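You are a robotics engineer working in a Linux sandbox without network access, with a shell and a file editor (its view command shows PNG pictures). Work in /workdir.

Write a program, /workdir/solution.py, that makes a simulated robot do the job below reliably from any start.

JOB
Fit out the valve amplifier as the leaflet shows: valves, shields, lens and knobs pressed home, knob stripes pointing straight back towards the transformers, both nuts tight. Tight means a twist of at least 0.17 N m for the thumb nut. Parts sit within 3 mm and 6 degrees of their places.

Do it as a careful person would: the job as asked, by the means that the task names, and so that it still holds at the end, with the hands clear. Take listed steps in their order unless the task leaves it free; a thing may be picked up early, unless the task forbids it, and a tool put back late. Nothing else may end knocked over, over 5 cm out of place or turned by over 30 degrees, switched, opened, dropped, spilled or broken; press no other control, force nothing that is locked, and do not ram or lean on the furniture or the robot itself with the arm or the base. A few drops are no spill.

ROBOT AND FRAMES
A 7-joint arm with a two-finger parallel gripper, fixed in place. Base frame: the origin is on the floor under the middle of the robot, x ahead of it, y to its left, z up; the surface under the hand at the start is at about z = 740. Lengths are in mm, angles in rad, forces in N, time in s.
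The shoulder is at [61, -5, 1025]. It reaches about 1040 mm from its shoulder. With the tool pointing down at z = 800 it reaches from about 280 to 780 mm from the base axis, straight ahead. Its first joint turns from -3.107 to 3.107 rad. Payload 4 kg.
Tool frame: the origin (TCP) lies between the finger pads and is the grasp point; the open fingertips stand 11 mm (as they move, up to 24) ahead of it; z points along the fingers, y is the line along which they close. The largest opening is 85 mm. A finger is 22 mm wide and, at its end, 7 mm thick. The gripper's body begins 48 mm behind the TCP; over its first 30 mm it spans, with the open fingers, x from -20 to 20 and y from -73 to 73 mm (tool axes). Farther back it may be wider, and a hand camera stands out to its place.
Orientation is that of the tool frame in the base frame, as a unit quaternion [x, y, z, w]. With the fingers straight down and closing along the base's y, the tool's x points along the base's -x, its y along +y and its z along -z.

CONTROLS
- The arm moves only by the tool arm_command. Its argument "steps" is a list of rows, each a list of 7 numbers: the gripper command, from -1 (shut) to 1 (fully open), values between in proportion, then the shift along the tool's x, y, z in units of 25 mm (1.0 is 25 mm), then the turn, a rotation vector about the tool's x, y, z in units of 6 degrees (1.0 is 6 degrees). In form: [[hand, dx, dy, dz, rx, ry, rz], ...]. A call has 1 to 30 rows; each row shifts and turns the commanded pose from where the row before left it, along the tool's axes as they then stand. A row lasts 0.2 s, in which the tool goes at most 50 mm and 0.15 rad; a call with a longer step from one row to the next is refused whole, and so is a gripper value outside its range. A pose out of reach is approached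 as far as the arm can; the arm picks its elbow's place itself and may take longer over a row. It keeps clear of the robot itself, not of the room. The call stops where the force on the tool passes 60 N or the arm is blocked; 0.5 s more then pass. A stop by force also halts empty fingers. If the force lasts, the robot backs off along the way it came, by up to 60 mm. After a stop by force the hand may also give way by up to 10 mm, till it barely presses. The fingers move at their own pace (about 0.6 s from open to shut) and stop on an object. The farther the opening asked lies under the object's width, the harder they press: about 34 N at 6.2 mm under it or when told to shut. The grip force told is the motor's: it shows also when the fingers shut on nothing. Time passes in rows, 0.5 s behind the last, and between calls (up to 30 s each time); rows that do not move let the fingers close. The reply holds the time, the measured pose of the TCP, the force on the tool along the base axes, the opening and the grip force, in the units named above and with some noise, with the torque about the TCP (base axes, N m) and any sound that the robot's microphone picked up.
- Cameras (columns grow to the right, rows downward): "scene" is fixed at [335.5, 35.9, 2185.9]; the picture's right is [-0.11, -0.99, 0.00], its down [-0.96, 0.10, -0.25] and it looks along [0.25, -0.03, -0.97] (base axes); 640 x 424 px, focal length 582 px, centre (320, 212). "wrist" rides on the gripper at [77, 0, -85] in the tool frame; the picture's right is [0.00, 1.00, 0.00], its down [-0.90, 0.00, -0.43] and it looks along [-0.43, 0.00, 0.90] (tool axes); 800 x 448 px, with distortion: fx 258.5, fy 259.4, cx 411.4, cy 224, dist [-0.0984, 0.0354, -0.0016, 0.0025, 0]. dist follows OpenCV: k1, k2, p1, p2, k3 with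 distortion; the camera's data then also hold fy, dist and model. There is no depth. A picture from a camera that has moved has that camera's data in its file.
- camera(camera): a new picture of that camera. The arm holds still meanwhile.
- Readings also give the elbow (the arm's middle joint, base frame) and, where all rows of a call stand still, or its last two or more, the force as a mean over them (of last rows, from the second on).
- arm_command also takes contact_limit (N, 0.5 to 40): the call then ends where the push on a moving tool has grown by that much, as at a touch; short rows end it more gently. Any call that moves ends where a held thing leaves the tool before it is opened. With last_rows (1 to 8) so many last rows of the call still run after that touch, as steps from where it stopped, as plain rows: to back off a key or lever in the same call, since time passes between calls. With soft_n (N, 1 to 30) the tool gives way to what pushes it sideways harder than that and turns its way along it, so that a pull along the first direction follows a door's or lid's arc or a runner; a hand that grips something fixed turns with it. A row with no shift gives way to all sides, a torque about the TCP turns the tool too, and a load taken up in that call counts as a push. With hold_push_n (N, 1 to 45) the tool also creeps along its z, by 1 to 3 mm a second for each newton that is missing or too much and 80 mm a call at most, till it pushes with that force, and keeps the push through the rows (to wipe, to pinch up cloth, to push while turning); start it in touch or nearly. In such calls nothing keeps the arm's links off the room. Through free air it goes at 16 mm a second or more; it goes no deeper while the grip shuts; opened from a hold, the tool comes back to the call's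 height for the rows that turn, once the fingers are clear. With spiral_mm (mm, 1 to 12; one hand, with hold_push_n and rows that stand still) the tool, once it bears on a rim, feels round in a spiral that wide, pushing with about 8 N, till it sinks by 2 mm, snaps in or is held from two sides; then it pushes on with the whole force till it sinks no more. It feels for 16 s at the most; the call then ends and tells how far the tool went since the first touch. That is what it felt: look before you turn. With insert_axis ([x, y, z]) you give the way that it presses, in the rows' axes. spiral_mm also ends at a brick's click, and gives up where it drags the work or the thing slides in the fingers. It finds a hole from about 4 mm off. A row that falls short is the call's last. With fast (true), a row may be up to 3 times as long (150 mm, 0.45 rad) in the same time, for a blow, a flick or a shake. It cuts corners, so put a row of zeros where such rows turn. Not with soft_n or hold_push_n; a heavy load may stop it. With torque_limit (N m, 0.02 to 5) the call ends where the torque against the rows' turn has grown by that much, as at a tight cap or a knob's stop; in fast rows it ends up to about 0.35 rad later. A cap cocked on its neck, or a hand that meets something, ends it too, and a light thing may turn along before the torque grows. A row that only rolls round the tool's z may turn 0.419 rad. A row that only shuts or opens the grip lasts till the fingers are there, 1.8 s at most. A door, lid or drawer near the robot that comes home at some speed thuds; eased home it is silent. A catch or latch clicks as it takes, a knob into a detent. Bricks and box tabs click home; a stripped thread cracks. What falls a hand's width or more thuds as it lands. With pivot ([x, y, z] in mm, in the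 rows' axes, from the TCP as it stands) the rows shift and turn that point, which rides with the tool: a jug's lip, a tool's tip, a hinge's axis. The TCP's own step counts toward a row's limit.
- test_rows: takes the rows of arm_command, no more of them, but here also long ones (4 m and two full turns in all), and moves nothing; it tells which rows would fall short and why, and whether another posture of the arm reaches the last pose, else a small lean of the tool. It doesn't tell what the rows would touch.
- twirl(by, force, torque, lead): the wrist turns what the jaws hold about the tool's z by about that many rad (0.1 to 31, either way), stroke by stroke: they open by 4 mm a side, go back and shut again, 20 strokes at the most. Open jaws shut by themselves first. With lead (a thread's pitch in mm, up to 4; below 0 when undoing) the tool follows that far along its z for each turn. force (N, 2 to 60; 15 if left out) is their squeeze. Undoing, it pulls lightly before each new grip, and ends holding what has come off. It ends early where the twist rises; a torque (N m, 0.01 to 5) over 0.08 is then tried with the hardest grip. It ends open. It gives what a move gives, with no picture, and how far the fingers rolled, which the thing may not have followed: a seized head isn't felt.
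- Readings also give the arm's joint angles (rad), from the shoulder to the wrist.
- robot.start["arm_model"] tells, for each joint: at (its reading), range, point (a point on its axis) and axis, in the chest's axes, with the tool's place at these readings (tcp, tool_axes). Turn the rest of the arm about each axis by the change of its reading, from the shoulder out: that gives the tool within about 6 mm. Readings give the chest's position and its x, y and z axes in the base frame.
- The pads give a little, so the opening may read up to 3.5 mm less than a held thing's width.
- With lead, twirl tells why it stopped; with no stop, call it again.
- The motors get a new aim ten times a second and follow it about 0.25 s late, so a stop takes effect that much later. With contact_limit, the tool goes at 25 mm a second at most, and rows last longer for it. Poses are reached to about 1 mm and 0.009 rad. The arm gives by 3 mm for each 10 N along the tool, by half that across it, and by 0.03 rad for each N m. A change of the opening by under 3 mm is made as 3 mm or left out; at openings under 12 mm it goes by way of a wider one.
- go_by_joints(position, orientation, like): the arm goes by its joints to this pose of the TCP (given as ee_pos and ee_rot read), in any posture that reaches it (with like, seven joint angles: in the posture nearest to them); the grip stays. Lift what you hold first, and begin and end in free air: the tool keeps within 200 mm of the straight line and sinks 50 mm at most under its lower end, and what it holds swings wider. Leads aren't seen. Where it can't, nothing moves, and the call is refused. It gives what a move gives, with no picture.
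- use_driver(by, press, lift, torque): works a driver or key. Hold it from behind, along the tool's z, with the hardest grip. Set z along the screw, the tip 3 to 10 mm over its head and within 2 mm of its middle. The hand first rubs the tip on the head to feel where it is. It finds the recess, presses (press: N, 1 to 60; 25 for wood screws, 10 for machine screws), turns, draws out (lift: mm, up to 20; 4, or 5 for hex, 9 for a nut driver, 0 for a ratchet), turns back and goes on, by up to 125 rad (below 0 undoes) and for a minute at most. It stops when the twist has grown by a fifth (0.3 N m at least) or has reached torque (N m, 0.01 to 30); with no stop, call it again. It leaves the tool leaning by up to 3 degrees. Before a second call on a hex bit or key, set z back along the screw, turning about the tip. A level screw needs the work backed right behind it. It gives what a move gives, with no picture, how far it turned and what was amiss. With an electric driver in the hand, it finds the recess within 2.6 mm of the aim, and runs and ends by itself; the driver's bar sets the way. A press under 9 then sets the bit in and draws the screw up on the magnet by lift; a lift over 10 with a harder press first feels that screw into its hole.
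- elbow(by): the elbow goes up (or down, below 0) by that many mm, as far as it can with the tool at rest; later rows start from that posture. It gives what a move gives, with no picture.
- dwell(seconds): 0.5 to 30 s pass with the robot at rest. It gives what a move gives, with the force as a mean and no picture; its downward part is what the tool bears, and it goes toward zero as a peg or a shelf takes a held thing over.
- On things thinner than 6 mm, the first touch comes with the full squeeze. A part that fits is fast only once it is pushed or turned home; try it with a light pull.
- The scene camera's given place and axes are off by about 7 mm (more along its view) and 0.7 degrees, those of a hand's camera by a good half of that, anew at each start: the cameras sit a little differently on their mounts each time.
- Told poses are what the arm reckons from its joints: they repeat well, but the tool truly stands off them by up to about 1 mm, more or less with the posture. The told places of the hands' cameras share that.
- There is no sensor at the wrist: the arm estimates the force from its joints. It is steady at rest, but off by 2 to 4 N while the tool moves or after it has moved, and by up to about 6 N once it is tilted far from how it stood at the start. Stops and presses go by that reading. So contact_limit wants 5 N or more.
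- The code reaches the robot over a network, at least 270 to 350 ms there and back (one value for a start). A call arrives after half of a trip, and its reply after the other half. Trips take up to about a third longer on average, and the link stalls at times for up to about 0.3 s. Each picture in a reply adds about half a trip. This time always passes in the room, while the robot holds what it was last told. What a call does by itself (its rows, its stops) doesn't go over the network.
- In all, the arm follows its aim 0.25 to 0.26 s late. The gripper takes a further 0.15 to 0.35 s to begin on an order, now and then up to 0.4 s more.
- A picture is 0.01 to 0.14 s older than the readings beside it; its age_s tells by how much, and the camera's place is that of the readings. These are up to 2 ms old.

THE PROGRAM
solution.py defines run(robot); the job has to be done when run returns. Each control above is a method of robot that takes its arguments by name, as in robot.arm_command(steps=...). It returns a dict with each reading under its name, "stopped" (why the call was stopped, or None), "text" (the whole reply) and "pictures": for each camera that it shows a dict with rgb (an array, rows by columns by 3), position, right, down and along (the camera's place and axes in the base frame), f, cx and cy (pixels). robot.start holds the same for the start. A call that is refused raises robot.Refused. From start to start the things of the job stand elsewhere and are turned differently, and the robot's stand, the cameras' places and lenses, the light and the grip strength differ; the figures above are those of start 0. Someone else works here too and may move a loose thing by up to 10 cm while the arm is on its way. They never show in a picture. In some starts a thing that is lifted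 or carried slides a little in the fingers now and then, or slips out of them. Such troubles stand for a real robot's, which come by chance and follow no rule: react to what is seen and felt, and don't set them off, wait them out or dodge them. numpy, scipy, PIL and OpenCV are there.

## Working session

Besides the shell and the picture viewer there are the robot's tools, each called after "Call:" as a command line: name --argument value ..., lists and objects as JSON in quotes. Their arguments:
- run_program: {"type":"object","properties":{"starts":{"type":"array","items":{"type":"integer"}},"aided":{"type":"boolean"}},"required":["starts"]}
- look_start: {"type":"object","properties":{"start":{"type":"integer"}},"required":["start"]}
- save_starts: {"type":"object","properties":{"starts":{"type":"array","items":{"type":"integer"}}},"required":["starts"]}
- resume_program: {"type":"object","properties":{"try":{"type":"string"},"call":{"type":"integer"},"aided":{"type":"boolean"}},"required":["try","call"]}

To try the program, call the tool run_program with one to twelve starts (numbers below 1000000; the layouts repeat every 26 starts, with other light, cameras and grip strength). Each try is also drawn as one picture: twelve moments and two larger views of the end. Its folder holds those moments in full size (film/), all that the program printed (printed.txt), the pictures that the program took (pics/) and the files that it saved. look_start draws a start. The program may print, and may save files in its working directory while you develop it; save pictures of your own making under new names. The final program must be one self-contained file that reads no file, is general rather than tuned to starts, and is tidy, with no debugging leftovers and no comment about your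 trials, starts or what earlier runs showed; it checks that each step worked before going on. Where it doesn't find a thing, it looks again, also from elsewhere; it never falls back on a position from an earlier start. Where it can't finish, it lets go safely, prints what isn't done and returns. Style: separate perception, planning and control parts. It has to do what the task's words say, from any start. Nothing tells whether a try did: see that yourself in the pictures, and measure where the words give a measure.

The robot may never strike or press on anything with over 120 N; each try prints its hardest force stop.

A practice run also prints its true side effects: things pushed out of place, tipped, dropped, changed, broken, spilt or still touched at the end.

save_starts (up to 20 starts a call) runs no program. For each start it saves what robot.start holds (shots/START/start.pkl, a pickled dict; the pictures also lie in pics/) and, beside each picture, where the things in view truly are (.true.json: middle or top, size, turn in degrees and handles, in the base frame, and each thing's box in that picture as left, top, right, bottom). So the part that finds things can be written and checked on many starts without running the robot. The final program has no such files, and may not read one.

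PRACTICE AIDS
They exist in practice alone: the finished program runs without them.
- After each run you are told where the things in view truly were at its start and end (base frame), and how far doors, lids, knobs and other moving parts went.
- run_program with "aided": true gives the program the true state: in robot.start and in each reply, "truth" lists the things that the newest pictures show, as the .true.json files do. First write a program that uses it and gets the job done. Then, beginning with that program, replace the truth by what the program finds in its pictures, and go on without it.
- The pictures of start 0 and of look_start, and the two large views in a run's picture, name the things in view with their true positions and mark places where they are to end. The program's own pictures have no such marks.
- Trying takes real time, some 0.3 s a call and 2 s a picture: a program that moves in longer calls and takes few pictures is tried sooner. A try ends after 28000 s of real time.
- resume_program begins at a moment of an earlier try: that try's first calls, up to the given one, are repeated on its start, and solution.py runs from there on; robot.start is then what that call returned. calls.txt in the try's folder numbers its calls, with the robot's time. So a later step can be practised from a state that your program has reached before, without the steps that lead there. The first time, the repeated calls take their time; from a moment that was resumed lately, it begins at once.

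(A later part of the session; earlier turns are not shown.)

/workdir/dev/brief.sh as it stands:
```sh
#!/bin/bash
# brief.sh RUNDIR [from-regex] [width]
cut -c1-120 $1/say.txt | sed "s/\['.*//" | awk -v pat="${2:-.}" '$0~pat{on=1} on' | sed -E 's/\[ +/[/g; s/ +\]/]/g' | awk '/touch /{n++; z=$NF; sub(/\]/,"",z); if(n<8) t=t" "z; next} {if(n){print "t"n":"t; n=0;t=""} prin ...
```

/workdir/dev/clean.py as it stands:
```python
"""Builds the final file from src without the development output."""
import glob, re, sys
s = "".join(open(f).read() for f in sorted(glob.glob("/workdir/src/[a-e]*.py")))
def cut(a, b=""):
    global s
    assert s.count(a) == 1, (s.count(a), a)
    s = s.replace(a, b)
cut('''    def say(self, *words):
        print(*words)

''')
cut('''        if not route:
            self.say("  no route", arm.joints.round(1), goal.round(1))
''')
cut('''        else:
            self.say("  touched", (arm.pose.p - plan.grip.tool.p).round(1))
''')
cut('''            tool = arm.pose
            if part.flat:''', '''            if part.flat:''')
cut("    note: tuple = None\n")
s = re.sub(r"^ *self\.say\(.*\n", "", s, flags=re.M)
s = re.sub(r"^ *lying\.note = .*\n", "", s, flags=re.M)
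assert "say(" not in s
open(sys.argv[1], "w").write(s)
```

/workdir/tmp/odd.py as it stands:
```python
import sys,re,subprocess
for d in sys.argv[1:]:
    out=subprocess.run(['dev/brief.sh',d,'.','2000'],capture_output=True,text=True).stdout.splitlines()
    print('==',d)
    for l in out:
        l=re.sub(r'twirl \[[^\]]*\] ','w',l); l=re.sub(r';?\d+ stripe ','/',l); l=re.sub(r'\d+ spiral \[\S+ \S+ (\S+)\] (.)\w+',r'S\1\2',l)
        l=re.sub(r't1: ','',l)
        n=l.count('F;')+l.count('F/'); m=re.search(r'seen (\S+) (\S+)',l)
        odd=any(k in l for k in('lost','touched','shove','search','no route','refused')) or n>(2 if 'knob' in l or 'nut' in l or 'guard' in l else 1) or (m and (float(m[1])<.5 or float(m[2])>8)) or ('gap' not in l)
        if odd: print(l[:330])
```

Call:
run_program --starts '[1000,1004,28,29,30,31,32,33]' --aided true

```text
start 1000: the program ran to its end; ended at 2365 s after 910 calls; force stops 0; side effects: none; picture: runs/049_start1000/film.png
truly, at the start (base frame, mm): valve amplifier middle [470.0, -484.0, 821.0], turned -135.0 degrees; valve guard middle [288.0, -810.0, 757.0], turned -118.0 degrees; small valve middle [633.0, -123.0, 750.0], turned -52.0 degrees; small valve middle [772.0, -120.0, 750.0], turned -98.0 degrees; small valve middle [827.0, -221.0, 750.0], turned 130.0 degrees; output valve middle [433.0, -92.0, 755.0], turned 151.0 degrees; output valve middle [366.0, -190.0, 755.0], turned 111.0 degrees; rectifier valve middle [691.0, -376.0, 758.0], turned 106.0 degrees; valve shield middle [836.0, -378.0, 754.0], turned 79.0 degrees; valve shield middle [444.0, -248.0, 754.0], turned -49.0 degrees; valve shield middle [403.0, -306.0, 754.0], turned -93.0 degrees; amplifier knob middle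 [298.0, -304.0, 748.0], turned 74.0 degrees; amplifier knob middle [243.0, -448.0, 748.0], turned -170.0 degrees; amplifier knob middle [215.0, -561.0, 748.0], turned 50.0 degrees; amplifier knob middle [131.0, -752.0, 748.0], turned -155.0 degrees; lamp lens middle [142.0, -649.0, 748.0], turned 147.0 degrees
truly, at the end (base frame, mm): valve amplifier middle [470.0, -484.0, 821.0], turned -135.0 degrees; valve guard middle [478.0, -493.0, 889.0], turned -135.0 degrees; small valve middle [451.0, -444.0, 813.0], turned 65.0 degrees; small valve middle [494.0, -402.0, 813.0], turned -23.0 degrees; small valve middle [409.0, -486.0, 813.0], turned 103.0 degrees; output valve middle [523.0, -449.0, 829.0], turned 63.0 degrees; output valve middle [479.0, -493.0, 829.0], turned 62.0 degrees; rectifier valve middle [435.0, -537.0, 831.0], turned 48.0 degrees; valve shield middle [451.0, -444.0, 819.0], turned 120.0 degrees; valve shield middle [493.0, -402.0, 819.0], turned 74.0 degrees; valve shield middle [409.0, -487.0, 819.0], turned 159.0 degrees; amplifier knob middle [486.0, -348.0, 803.0], turned -134.0 degrees; amplifier knob middle [355.0, -480.0, 803.0], turned -135.0 degrees; amplifier knob middle [443.0, -392.0, 803.0], turned -135.0 degrees; amplifier knob middle [399.0, -436.0, 803.0], turned -135.0 degrees; lamp lens middle [322.0, -512.0, 802.0], turned 158.0 degrees
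All parts are fitted and both nuts are tight.

start 1004: the program ran to its end; ended at 2364 s after 949 calls; force stops 0; side effects: none; picture: runs/049_start1004/film.png
truly, at the start (base frame, mm): valve amplifier middle [625.0, -360.0, 821.0], turned -90.0 degrees; valve guard middle [695.0, -689.0, 757.0], turned -116.0 degrees; small valve middle [674.0, -118.0, 750.0], turned -67.0 degrees; small valve middle [763.0, -110.0, 750.0], turned 127.0 degrees; small valve middle [638.0, 123.0, 750.0], turned 166.0 degrees; output valve middle [581.0, 96.0, 755.0], turned -106.0 degrees; output valve middle [440.0, -389.0, 755.0], turned 76.0 degrees; rectifier valve middle [716.0, 103.0, 758.0], turned -84.0 degrees; valve shield middle [738.0, 26.0, 754.0], turned 76.0 degrees; valve shield middle [400.0, -15.0, 754.0], turned 32.0 degrees; valve shield middle [459.0, -226.0, 754.0], turned -74.0 degrees; amplifier knob middle [561.0, -569.0, 748.0], turned 134.0 degrees; amplifier knob middle [485.0, -560.0, 748.0], turned -129.0 degrees; amplifier knob middle [469.0, -668.0, 748.0], turned -109.0 degrees; amplifier knob middle [404.0, -758.0, 748.0], turned 93.0 degrees; lamp lens middle [565.0, -700.0, 748.0], turned -137.0 degrees
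truly, at the end (base frame, mm): valve amplifier middle [625.0, -360.0, 821.0], turned -90.0 degrees; valve guard middle [638.0, -360.0, 889.0], turned -90.0 degrees; small valve middle [583.0, -345.0, 813.0], turned 97.0 degrees; small valve middle [583.0, -285.0, 813.0], turned 66.0 degrees; small valve middle [583.0, -405.0, 813.0], turned 146.0 degrees; output valve middle [638.0, -360.0, 829.0], turned 107.0 degrees; output valve middle [638.0, -298.0, 829.0], turned 91.0 degrees; rectifier valve middle [637.0, -422.0, 831.0], turned 110.0 degrees; valve shield middle [583.0, -285.0, 819.0], turned -164.0 degrees; valve shield middle [583.0, -405.0, 819.0], turned -138.0 degrees; valve shield middle [583.0, -345.0, 819.0], turned 165.0 degrees; amplifier knob middle [540.0, -376.0, 803.0], turned -90.0 degrees; amplifier knob middle [540.0, -438.0, 803.0], turned -90.0 degrees; amplifier knob middle [540.0, -314.0, 803.0], turned -88.0 degrees; amplifier knob middle [540.0, -252.0, 803.0], turned -89.0 degrees; lamp lens middle [540.0, -484.0, 802.0], turned -76.0 degrees
All parts are fitted and both nuts are tight.

start 28: the program ran to its end; ended at 2120 s after 764 calls; force stops 0; side effects: none; picture: runs/049_start28/film.png
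truly, at the start (base frame, mm): valve amplifier middle [675.0, -60.0, 821.0], turned -90.0 degrees; valve guard middle [681.0, -428.0, 757.0], turned -113.0 degrees; small valve middle [352.0, 49.0, 750.0], turned 140.0 degrees; small valve middle [523.0, 6.0, 750.0], turned -86.0 degrees; small valve middle [673.0, 254.0, 773.0], turned 178.0 degrees; output valve middle [901.0, 331.0, 755.0], turned -17.0 degrees; output valve middle [389.0, 98.0, 755.0], turned -169.0 degrees; rectifier valve middle [719.0, 410.0, 758.0], turned 57.0 degrees; valve shield middle [794.0, 227.0, 754.0], turned 84.0 degrees; valve shield middle [472.0, 126.0, 754.0], turned -37.0 degrees; valve shield middle [374.0, -11.0, 754.0], turned 16.0 degrees; amplifier knob middle [412.0, -156.0, 748.0], turned 145.0 degrees; amplifier knob middle [509.0, -332.0, 748.0], turned -116.0 degrees; amplifier knob middle [548.0, -279.0, 748.0], turned -95.0 degrees; amplifier knob middle [566.0, -367.0, 748.0], turned -18.0 degrees; lamp lens middle [589.0, -407.0, 748.0], turned -102.0 degrees
truly, at the end (base frame, mm): valve amplifier middle [675.0, -60.0, 821.0], turned -90.0 degrees; valve guard middle [688.0, -60.0, 889.0], turned -90.0 degrees; small valve middle [633.0, -105.0, 813.0], turned 145.0 degrees; small valve middle [634.0, -45.0, 813.0], turned 78.0 degrees; small valve middle [633.0, 15.0, 813.0], turned 162.0 degrees; output valve middle [687.0, 2.0, 829.0], turned 155.0 degrees; output valve middle [687.0, -60.0, 829.0], turned 122.0 degrees; rectifier valve middle [688.0, -121.0, 831.0], turned 6.0 degrees; valve shield middle [633.0, 15.0, 819.0], turned 151.0 degrees; valve shield middle [633.0, -45.0, 819.0], turned 121.0 degrees; valve shield middle [633.0, -105.0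, 819.0], turned -137.0 degrees; amplifier knob middle [590.0, -138.0, 803.0], turned -91.0 degrees; amplifier knob middle [590.0, -76.0, 803.0], turned -91.0 degrees; amplifier knob middle [590.0, 48.0, 803.0], turned -90.0 degrees; amplifier knob middle [590.0, -14.0, 803.0], turned -89.0 degrees; lamp lens middle [590.0, -184.0, 802.0], turned -88.0 degrees
All parts are fitted and both nuts are tight.

start 29: the program ran to its end; ended at 2296 s after 823 calls; force stops 0; side effects: none; picture: runs/049_start29/film.png
truly, at the start (base frame, mm): valve amplifier middle [675.0, -60.0, 821.0], turned -90.0 degrees; valve guard middle [778.0, -415.0, 757.0], turned -92.0 degrees; small valve middle [533.0, 168.0, 750.0], turned 11.0 degrees; small valve middle [618.0, 392.0, 750.0], turned -129.0 degrees; small valve middle [742.0, 312.0, 750.0], turned 143.0 degrees; output valve middle [834.0, 396.0, 755.0], turned 115.0 degrees; output valve middle [776.0, 182.0, 755.0], turned -96.0 degrees; rectifier valve middle [451.0, 279.0, 758.0], turned 25.0 degrees; valve shield middle [786.0, 274.0, 754.0], turned -40.0 degrees; valve shield middle [448.0, 93.0, 754.0], turned -114.0 degrees; valve shield middle [463.0, 24.0, 754.0], turned 16.0 degrees; amplifier knob middle [493.0, -151.0, 748.0], turned -172.0 degrees; amplifier knob middle [606.0, -313.0, 748.0], turned -117.0 degrees; amplifier knob middle [666.0, -374.0, 748.0], turned -171.0 degrees; amplifier knob middle [686.0, -443.0, 748.0], turned -86.0 degrees; lamp lens middle [609.0, -497.0, 748.0], turned 84.0 degrees
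truly, at the end (base frame, mm): valve amplifier middle [675.0, -60.0, 821.0], turned -90.0 degrees; valve guard middle [688.0, -60.0, 889.0], turned -90.0 degrees; small valve middle [633.0, -105.0, 813.0], turned 90.0 degrees; small valve middle [633.0, -45.0, 813.0], turned 48.0 degrees; small valve middle [633.0, 15.0, 813.0], turned 81.0 degrees; output valve middle [687.0, 3.0, 829.0], turned 167.0 degrees; output valve middle [687.0, -60.0, 829.0], turned 47.0 degrees; rectifier valve middle [687.0, -122.0, 831.0], turned 91.0 degrees; valve shield middle [633.0, 15.0, 819.0], turned 3.0 degrees; valve shield middle [633.0, -105.0, 819.0], turned -127.0 degrees; valve shield middle [633.0, -45.0, 819.0], turned 148.0 degrees; amplifier knob middle [590.0, -138.0, 803.0], turned -92.0 degrees; amplifier knob middle [590.0, -76.0, 803.0], turned -89.0 degrees; amplifier knob middle [590.0, 48.0, 803.0], turned -90.0 degrees; amplifier knob middle [590.0, -14.0, 803.0], turned -89.0 degrees; lamp lens middle [590.0, -184.0, 802.0], turned 142.0 degrees
All parts are fitted and both nuts are tight.

start 30: the program ran to its end; ended at 2068 s after 733 calls; force stops 0; side effects: none; picture: runs/049_start30/film.png
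truly, at the start (base frame, mm): valve amplifier middle [675.0, -60.0, 821.0], turned -90.0 degrees; valve guard middle [784.0, -393.0, 757.0], turned -81.0 degrees; small valve middle [531.0, 179.0, 750.0], turned -32.0 degrees; small valve middle [387.0, 235.0, 750.0], turned 99.0 degrees; small valve middle [692.0, 190.0, 750.0], turned -27.0 degrees; output valve middle [400.0, 173.0, 755.0], turned -13.0 degrees; output valve middle [466.0, -31.0, 755.0], turned 25.0 degrees; rectifier valve middle [849.0, 244.0, 758.0], turned 32.0 degrees; valve shield middle [748.0, 254.0, 754.0], turned -172.0 degrees; valve shield middle [872.0, 403.0, 754.0], turned 139.0 degrees; valve shield middle [477.0, 102.0, 754.0], turned 2.0 degrees; amplifier knob middle [559.0, -255.0, 748.0], turned 18.0 degrees; amplifier knob middle [673.0, -338.0, 748.0], turned -160.0 degrees; amplifier knob middle [611.0, -395.0, 748.0], turned -77.0 degrees; amplifier knob middle [452.0, -509.0, 748.0], turned -76.0 degrees; lamp lens middle [548.0, -359.0, 748.0], turned -131.0 degrees
truly, at the end (base frame, mm): valve amplifier middle [675.0, -60.0, 821.0], turned -90.0 degrees; valve guard middle [687.0, -60.0, 889.0], turned -90.0 degrees; small valve middle [633.0, -45.0, 813.0], turned 108.0 degrees; small valve middle [633.0, -105.0, 813.0], turned 147.0 degrees; small valve middle [633.0, 15.0, 813.0], turned -53.0 degrees; output valve middle [688.0, -60.0, 829.0], turned 107.0 degrees; output valve middle [688.0, 2.0, 829.0], turned 77.0 degrees; rectifier valve middle [687.0, -122.0, 831.0], turned 76.0 degrees; valve shield middle [633.0, -45.0, 819.0], turned 105.0 degrees; valve shield middle [633.0, 15.0, 819.0], turned 90.0 degrees; valve shield middle [633.0, -105.0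, 819.0], turned -153.0 degrees; amplifier knob middle [590.0, -138.0, 803.0], turned -90.0 degrees; amplifier knob middle [590.0, -14.0, 803.0], turned -91.0 degrees; amplifier knob middle [590.0, 48.0, 803.0], turned -90.0 degrees; amplifier knob middle [590.0, -76.0, 803.0], turned -90.0 degrees; lamp lens middle [590.0, -184.0, 802.0], turned -115.0 degrees
All parts are fitted and both nuts are tight.

start 31: the program ran to its end; ended at 1845 s after 658 calls; force stops 0; side effects: none; picture: runs/049_start31/film.png
truly, at the start (base frame, mm): valve amplifier middle [625.0, -260.0, 821.0], turned -90.0 degrees; valve guard middle [691.0, -616.0, 757.0], turned -79.0 degrees; small valve middle [864.0, 115.0, 750.0], turned -107.0 degrees; small valve middle [446.0, 135.0, 750.0], turned 172.0 degrees; small valve middle [439.0, -234.0, 750.0], turned -98.0 degrees; output valve middle [839.0, 171.0, 755.0], turned 128.0 degrees; output valve middle [380.0, -141.0, 755.0], turned 15.0 degrees; rectifier valve middle [683.0, 169.0, 758.0], turned -52.0 degrees; valve shield middle [759.0, 27.0, 754.0], turned 67.0 degrees; valve shield middle [452.0, -158.0, 754.0], turned -23.0 degrees; valve shield middle [713.0, -49.0, 754.0], turned -92.0 degrees; amplifier knob middle [587.0, -468.0, 748.0], turned 135.0 degrees; amplifier knob middle [512.0, -491.0, 748.0], turned -145.0 degrees; amplifier knob middle [485.0, -583.0, 748.0], turned 25.0 degrees; amplifier knob middle [455.0, -661.0, 748.0], turned 98.0 degrees; lamp lens middle [562.0, -625.0, 748.0], turned -154.0 degrees
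truly, at the end (base frame, mm): valve amplifier middle [625.0, -260.0, 821.0], turned -90.0 degrees; valve guard middle [637.0, -260.0, 889.0], turned -90.0 degrees; small valve middle [583.0, -185.0, 813.0], turned 33.0 degrees; small valve middle [583.0, -305.0, 813.0], turned 155.0 degrees; small valve middle [583.0, -245.0, 813.0], turned 112.0 degrees; output valve middle [637.0, -198.0, 829.0], turned 167.0 degrees; output valve middle [637.0, -260.0, 829.0], turned 107.0 degrees; rectifier valve middle [637.0, -322.0, 831.0], turned 90.0 degrees; valve shield middle [583.0, -185.0, 819.0], turned 123.0 degrees; valve shield middle [583.0, -305.0, 819.0], turned -153.0 degrees; valve shield middle [583.0, -245.0, 819.0], turned 165.0 degrees; amplifier knob middle [540.0, -276.0, 803.0], turned -90.0 degrees; amplifier knob middle [540.0, -338.0, 803.0], turned -91.0 degrees; amplifier knob middle [540.0, -214.0, 803.0], turned -91.0 degrees; amplifier knob middle [540.0, -152.0, 803.0], turned -90.0 degrees; lamp lens middle [540.0, -384.0, 802.0], turned -124.0 degrees
All parts are fitted and both nuts are tight.

start 32: the program ran to its end; ended at 2120 s after 779 calls; force stops 0; side effects: none; picture: runs/049_start32/film.png
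truly, at the start (base frame, mm): valve amplifier middle [625.0, -60.0, 821.0], turned -90.0 degrees; valve guard middle [663.0, -413.0, 757.0], turned -82.0 degrees; small valve middle [765.0, 317.0, 750.0], turned -15.0 degrees; small valve middle [478.0, 37.0, 750.0], turned -144.0 degrees; small valve middle [664.0, 359.0, 750.0], turned -57.0 degrees; output valve middle [487.0, 389.0, 755.0], turned -8.0 degrees; output valve middle [658.0, 166.0, 755.0], turned 20.0 degrees; rectifier valve middle [635.0, 279.0, 758.0], turned 5.0 degrees; valve shield middle [350.0, 193.0, 754.0], turned -42.0 degrees; valve shield middle [806.0, 202.0, 754.0], turned -70.0 degrees; valve shield middle [381.0, 55.0, 754.0], turned 151.0 degrees; amplifier knob middle [529.0, -261.0, 748.0], turned -59.0 degrees; amplifier knob middle [484.0, -333.0, 748.0], turned -177.0 degrees; amplifier knob middle [410.0, -357.0, 748.0], turned -133.0 degrees; amplifier knob middle [546.0, -353.0, 748.0], turned 171.0 degrees; lamp lens middle [463.0, -397.0, 748.0], turned 63.0 degrees
truly, at the end (base frame, mm): valve amplifier middle [625.0, -60.0, 821.0], turned -90.0 degrees; valve guard middle [636.0, -60.0, 889.0], turned -90.0 degrees; small valve middle [583.0, 15.0, 813.0], turned 36.0 degrees; small valve middle [583.0, -104.0, 814.0], turned 145.0 degrees; small valve middle [583.0, -45.0, 813.0], turned 47.0 degrees; output valve middle [638.0, -59.0, 829.0], turned 107.0 degrees; output valve middle [637.0, 3.0, 829.0], turned -179.0 degrees; rectifier valve middle [637.0, -122.0, 831.0], turned 21.0 degrees; valve shield middle [583.0, -105.0, 819.0], turned -124.0 degrees; valve shield middle [583.0, 15.0, 819.0], turned 108.0 degrees; valve shield middle [583.0, -45.0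, 819.0], turned 120.0 degrees; amplifier knob middle [540.0, -76.0, 803.0], turned -93.0 degrees; amplifier knob middle [540.0, 48.0, 803.0], turned -89.0 degrees; amplifier knob middle [540.0, -138.0, 803.0], turned -90.0 degrees; amplifier knob middle [540.0, -14.0, 803.0], turned -91.0 degrees; lamp lens middle [540.0, -184.0, 802.0], turned 78.0 degrees
All parts are fitted and both nuts are tight.

start 33: the program ran to its end; ended at 1863 s after 672 calls; force stops 0; side effects: none; picture: runs/049_start33/film.png
truly, at the start (base frame, mm): valve amplifier middle [625.0, -10.0, 821.0], turned -90.0 degrees; valve guard middle [673.0, -320.0, 757.0], turned -83.0 degrees; small valve middle [719.0, 456.0, 750.0], turned -155.0 degrees; small valve middle [519.0, 423.0, 750.0], turned 94.0 degrees; small valve middle [444.0, 112.0, 750.0], turned -4.0 degrees; output valve middle [615.0, 458.0, 755.0], turned -114.0 degrees; output valve middle [744.0, 385.0, 755.0], turned -9.0 degrees; rectifier valve middle [427.0, 311.0, 758.0], turned 55.0 degrees; valve shield middle [739.0, 289.0, 754.0], turned -165.0 degrees; valve shield middle [679.0, 202.0, 754.0], turned -19.0 degrees; valve shield middle [380.0, 184.0, 754.0], turned -82.0 degrees; amplifier knob middle [340.0, -62.0, 748.0], turned -131.0 degrees; amplifier knob middle [400.0, -202.0, 748.0], turned 176.0 degrees; amplifier knob middle [457.0, -345.0, 748.0], turned -48.0 degrees; amplifier knob middle [549.0, -411.0, 748.0], turned -68.0 degrees; lamp lens middle [501.0, -316.0, 748.0], turned 99.0 degrees
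truly, at the end (base frame, mm): valve amplifier middle [625.0, -10.0, 821.0], turned -90.0 degrees; valve guard middle [638.0, -9.0, 889.0], turned -90.0 degrees; small valve middle [583.0, 5.0, 813.0], turned 144.0 degrees; small valve middle [583.0, -55.0, 813.0], turned 115.0 degrees; small valve middle [583.0, 65.0, 813.0], turned 35.0 degrees; output valve middle [638.0, 53.0, 829.0], turned 136.0 degrees; output valve middle [637.0, -10.0, 829.0], turned 108.0 degrees; rectifier valve middle [637.0, -72.0, 831.0], turned 75.0 degrees; valve shield middle [583.0, 5.0, 819.0], turned -119.0 degrees; valve shield middle [583.0, -55.0, 819.0], turned -119.0 degrees; valve shield middle [583.0, 65.0, 819.0], turned 138.0 degrees; amplifier knob middle [540.0, 98.0, 803.0], turned -90.0 degrees; amplifier knob middle [540.0, -88.0, 803.0], turned -91.0 degrees; amplifier knob middle [540.0, 36.0, 803.0], turned -90.0 degrees; amplifier knob middle [540.0, -26.0, 803.0], turned -89.0 degrees; lamp lens middle [540.0, -134.0, 802.0], turned 115.0 degrees
All parts are fitted and both nuts are tight.
```

```bash
cd /workdir && cp tmp/clean.py solution.py; for d in runs/049_*; do echo $d; grep -E " amp " $d/say.txt | sed 's/^[0-9]* *amp//' | tr '\n' '|'; echo; grep -E "swung|way down|peak|refused|no route" $d/say.txt; done; python tmp/odd.py runs/049_*
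```

```text
runs/049_start1000
 [ 0.16 -0.04  0.  ] 0.01| [-0.11  0.02  0.  ] 0.0| [ 0.09 -0.01  0.  ] 0.01| [-0.07  0.01  0.  ] 0.01| [0.06 0.   0.  ] 0.02| [-0.02 -0.02  0.  ] 0.0| [-0.02 -0.03  0.  ] 0.02| None None| None None| None None|
466   refused [-1.1  0.6 -0.2  1.3 -0.3  1.5  2.5] [-1.6  0.6 -0.1  1.8 -1.5  1.  -0.8]
peak MB 429
runs/049_start1004
 [-0.01  0.25  0.  ] 0.0| [0.02 0.17 0.  ] 0.01| [0.07 0.19 0.  ] 0.02| [0.17 0.15 0.  ] 0.01| None None| None None| None None| None None|
peak MB 429
runs/049_start28
 [-0.04  0.07  0.  ] 0.01| [-0.01  0.08  0.  ] -0.01| [0.02 0.22 0.  ] -0.0| [-0.07  0.08  0.  ] -0.01| [0.11 0.19 0.  ] -0.0| [0.12 0.18 0.  ] 0.0| None None| None None|
peak MB 429
runs/049_start29
 [-0.06 -0.1   0.  ] -0.04| [-0.07 -0.04  0.  ] -0.03| [-0.06  0.09  0.  ] -0.02| [ 0.03 -0.06  0.  ] -0.03| [0.04 0.03 0.  ] -0.01| [-0.01 -0.11  0.  ] -0.04| None None| None None| None None|
51   refused [ 0.3  0.7 -0.2  1.2  0.7  0.7 -0.9] [0.2 0.5 0.  1.9 1.6 0.5 1.1]
peak MB 429
runs/049_start30
 [0.06 0.06 0.  ] -0.0| [0.1  0.06 0.  ] 0.01| [0.07 0.06 0.  ] -0.04| [0.02 0.04 0.  ] -0.0| [0.03 0.05 0.  ] -0.01| [0.12 0.01 0.  ] 0.02| [0.12 0.02 0.  ] -0.06| None None| None None|
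177   refused [ 0.3  0.8 -0.4  1.1 -0.   1.9  2.7] [-0.6  0.7  0.   1.4 -0.9  1.4 -1.1]
peak MB 430
runs/049_start31
 [-0.04 -0.05  0.  ] -0.0| [ 0.12 -0.06  0.  ] 0.0| [-0.01 -0.02  0.  ] -0.0| [-0.03 -0.04  0.  ] -0.01| None None| None None| None None| None None|
136   refused [ 0.4  0.6  0.5  1.3 -0.6  1.   0.8] [-0.8  0.6  0.   1.8 -1.8  0.7 -0.8]
231   refused [ 0.3  1.   0.   0.6  0.3  1.1 -0.6] [0.2 0.5 0.  2.  1.5 1.  0.8]
316   refused [-1.5  0.5 -0.2  1.8 -1.   1.1  2.2] [-0.5  0.4  0.2  1.8 -0.9  0.6 -1.8]
348   refused [ 0.3  1.   0.2  0.5  0.3  1.7 -2.2] [ 0.2  0.6 -0.   1.8  1.3  1.2  0.7]
peak MB 429
runs/049_start32
 [-0.16  0.11  0.  ] -0.01| [-0.    0.11  0.  ] 0.02| [-0.15  0.05  0.  ] 0.01| [-0.02  0.09  0.  ] 0.02| [-0.08  0.21  0.  ] 0.01| [-0.19  0.17  0.  ] 0.02| [-0.03  0.11  0.  ] 0.01| None None| None None|
363   refused [-0.2  0.7 -0.3  1.6 -0.5  1.6  2.5] [-0.5  0.4  0.   1.6 -0.6  1.  -1.6]
peak MB 430
runs/049_start33
 [-0.09  0.05  0.  ] -0.01| [-0.1   0.07  0.  ] 0.02| [-0.06 -0.1   0.  ] 0.01| [-0.05  0.08  0.  ] 0.0| [-0.08 -0.07  0.  ] -0.01| [-0.16 -0.    0.  ] -0.01| None None| None None|
90   refused [ 0.3  1.   0.   0.5 -0.6  1.4  1.2] [-0.4  0.4  0.   2.  -1.5  0.7 -1. ]
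196   refused [ 0.5  1.  -0.1  0.5 -0.2  1.9  2.6] [-0.7  0.5 -0.   2.1 -1.5  1.1 -0.6]
peak MB 433
== runs/049_start1000
39 output valve (-62, 12) fit [365. -190.] 0 4.5;seen 0.82 0.4 0 None;gap -0.2;13.7;p13.7F;13.7;p13.8F;13.3;p13.3F;13.8;p13.8F;13.7;p13.8F;13.5;p13.7F;13.5;p13.5F;laid [0.6 -0.1 2.6];131 amp [0.16 -0.04 0.] 0.01
217 rectifier valve (62, 12) fit [540. -34.] 0 6.8;seen 0.82 2.4 2 None;gap 0.0;11.6;p11.5F;11.7;p11.8F;11.8;p11.4F;11.7;p11.4F;9.8;p1.T;291 amp [0.09 -0.01 0.] 0.01
367 small valve (-15, -42) shove [633. -123.] 0 0;seen 0.80 1.8 0 None;378 shoved [-0.9 0.3 0.2]
452 valve shield (45, -42) fit [403. -305.] 0 6.6;seen 0.84 0.2 0 None;gap -0.5;466 refused [-1.1 0.6 -0.2 1.3 -0.3 1.5 2.5] [-1.6 0.6 -0.1 1.8 -1.5 1. -0.8];9.3;p-2.4T
514 valve shield (-15, -42) fit [529. -86.] 0 4.4;seen 0.83 0.1 3 None;gap -1.0;13.;p13.3F;13.;p12.9F;13.2;p13.5F;12.9;p12.2F;12.9;p13.1F;12.8;p1.2T;587 amp [0.06 0. 0.] 0.02

== runs/049_start1004
108 rectifier valve (62, 12) fit [718. 101.] 0 6.5;seen 0.78 0.6 1 None;gap -0.1;10.2;p9.8F;9.9;p10.1F;10.4;p10.6F;9.3;p-2.3T;175 amp [0.02 0.17 0.] 0.01
314 valve shield (45, -42) fit [401. -18.] 0 4.3;seen 0.76 2.4 4 None;gap -0.1;11.4;p11.2F;11.3;p11.4F;11.2;p11.1F;11.5;p11.4F;11.4;p11.8F;11.4;p11.6F;11.3;p11.1F;11.5;p11.5F;0.7;p-0.7T
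401 valve shield (-15, -42) fit [459. -227.] 0 7.9;seen 0.83 1.1 1 None;gap -0.9;12.3;p11.2F;12.;p10.9F;12.6;p12.8F;12.5;p12.2F;12.6;p12.8F;12.6;p12.5F;12.6;p12.4F;12.;p12.1F;12.5;p-0.7T
492 valve shield (-75, -42) fit [740. 23.] 0 5.5;seen 0.88 0.3 0 None;gap -0.5;11.;p10.7F;10.5;p9.2F;11.;p10.8F;11.3;p11.F;11.3;p11.2F;11.3;p10.8F;11.1;p11.F;11.1;p10.9F;0.2;p-2.T;590 amp [0.17 0.15 0.] 0.01
590 valve guard (0, 12) shove [694. -691.] 0 0;seen 0.73 0.0 0 None;598 shoved [0.6 -1. 1.]

== runs/049_start28
220 small valve (-15, -42) fit [525. 4.] 0 7.5;seen 0.75 0.3 179 None;225 plan lost
244 small valve (-15, -42) fit [456. 270.] 0 5.2;seen 0.86 4.8 180 None;250 plan lost
281 small valve (-75, -42) fit [674. 254.] 0 2.3;seen 0.53 0.4 5 None;gap 0.0;8.7;p8.4F;S0.9F;7.4;p-3.4T;327 amp [0.02 0.22 0.] -0.0
327 valve shield (45, -42) fit [373. -11.] 0 4.8;seen 0.81 2.0 1 None;gap 0.0;12.2;p12.2F;12.5;p12.1F;12.5;p12.3F;12.3;p12.1F;1.5;p0.2T

== runs/049_start29
39 output valve (0, 12) fit [776. 179.] 0 4.4;seen 0.81 2.5 2 None;gap 0.2;51 refused [0.3 0.7 -0.2 1.2 0.7 0.7 -0.9] [0.2 0.5 0. 1.9 1.6 0.5 1.1];8.5;p-5.5T
307 valve shield (45, -42) fit [450. 93.] 0 5.1;seen 0.76 1.3 1 None;gap -0.9;10.2;p10.F;10.;p9.9F;-0.5;p-1.7T
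374 valve shield (-75, -42) fetch [785. 274.] 0 2.8;seen 0.82 0.3 2 None;gap -0.4;388 lost 0.0 [443. 309. 999.]
388 valve shield search
456 valve guard (0, 12) fit [777. -415.] 0 4.0;seen 0.84 0.8 0 None;gap 0.4;466 lost 0.0 [768. -370. 807.]
631 knob (16, -85) fit [606. -313.] 0 2.7;seen 0.79 0.7 0 [0.79 0.47 -0.57];gap 0.5;643 lost 0.0 [605. -312. 955.]

== runs/049_start30
165 small valve (45, -42) fit [387. 233.] 0 5.1;seen 0.81 1.3 2 None;gap -0.1;177 refused [0.3 0.8 -0.4 1.1 -0. 1.9 2.7] [-0.6 0.7 0. 1.4 -0.9 1.4 -1.1];8.2;p0.3T
221 small valve (-75, -42) shove [692. 190.] 0 0;seen 0.69 0.7 2 None;233 shoved [0.1 0.7 7.6]
362 valve shield (-75, -42) fit [395. 382.] 0 4.0;seen 0.83 0.2 4 None;gap -1.3;11.;p11.1F;11.;p10.7F;0.6;p-1.T;409 amp [0.02 0.04 0.] -0.0

== runs/049_start31
124 rectifier valve (62, 12) fit [683. 168.] 0 6.0;seen 0.81 0.3 0 None;gap 0.2;136 refused [0.4 0.6 0.5 1.3 -0.6 1. 0.8] [-0.8 0.6 0. 1.8 -1.8 0.7 -0.8];8.8;p0.4T;165 amp [0.12 -0.06 0.] 0.0
217 small valve (-75, -42) fit [862. 115.] 0 5.2;seen 0.80 2.8 0 None;gap -0.2;231 refused [0.3 1. 0. 0.6 0.3 1.1 -0.6] [0.2 0.5 0. 2. 1.5 1. 0.8];6.9;p-0.7T;255 amp [-0.01 -0.02 0.] -0.0
302 valve shield (-15, -42) fit [395. -340.] 0 5.4;seen 0.82 6.4 0 None;gap -0.9;316 refused [-1.5 0.5 -0.2 1.8 -1. 1.1 2.2] [-0.5 0.4 0.2 1.8 -0.9 0.6 -1.8];13.5;p1.9T
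335 valve shield (-75, -42) fit [759. 26.] 0 7.1;seen 0.90 0.2 1 None;gap -0.9;348 refused [0.3 1. 0.2 0.5 0.3 1.7 -2.2] [0.2 0.6 -0. 1.8 1.3 1.2 0.7];-0.2;p-1.6T;373 amp [-0.03 -0.04 0.] -0.01

== runs/049_start32
290 valve shield (45, -42) fit [395. 341.] 0 4.7;seen 0.70 11.2 3 None;gap -0.2;23.4;p-9.7F;laid [0.2 0.4 1.];351 amp [-0.02 0.09 0.] 0.02
351 valve shield (45, -42) fit [349. 193.] 0 3.8;seen 0.75 0.5 2 None;gap -0.2;363 refused [-0.2 0.7 -0.3 1.6 -0.5 1.6 2.5] [-0.5 0.4 0. 1.6 -0.6 1. -1.6];10.;p9.8F;9.9;p9.9F;-0.7;p-2.1T
434 valve shield (-75, -42) fit [345. 451.] 0 4.0;seen 0.81 1.6 0 None;gap -0.9;10.7;p8.5F;10.;p9.7F;10.1;p9.9F;9.8;p-2.T;495 amp [-0.08 0.21 0.] 0.01

== runs/049_start33
78 output valve (0, 12) fit [744. 385.] 0 4.2;seen 0.77 2.7 3 None;gap 0.2;90 refused [0.3 1. 0. 0.5 -0.6 1.4 1.2] [-0.4 0.4 0. 2. -1.5 0.7 -1.];10.4;p0.T;118 amp [-0.09 0.05 0.] -0.01
182 small valve (45, -42) fit [520. 421.] 0 7.7;seen 0.81 1.4 0 None;gap -0.5;196 refused [0.5 1. -0.1 0.5 -0.2 1.9 2.6] [-0.7 0.5 -0. 2.1 -1.5 1.1 -0.6];11.3;p0.3T
```

```bash
cd /workdir && python dev/clean.py solution.py && cp solution.py tmp/solution_050.py && cp -r src tmp/src_050 && python -c "import solution" && wc -l solution.py
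```

```text
2464 solution.py
```

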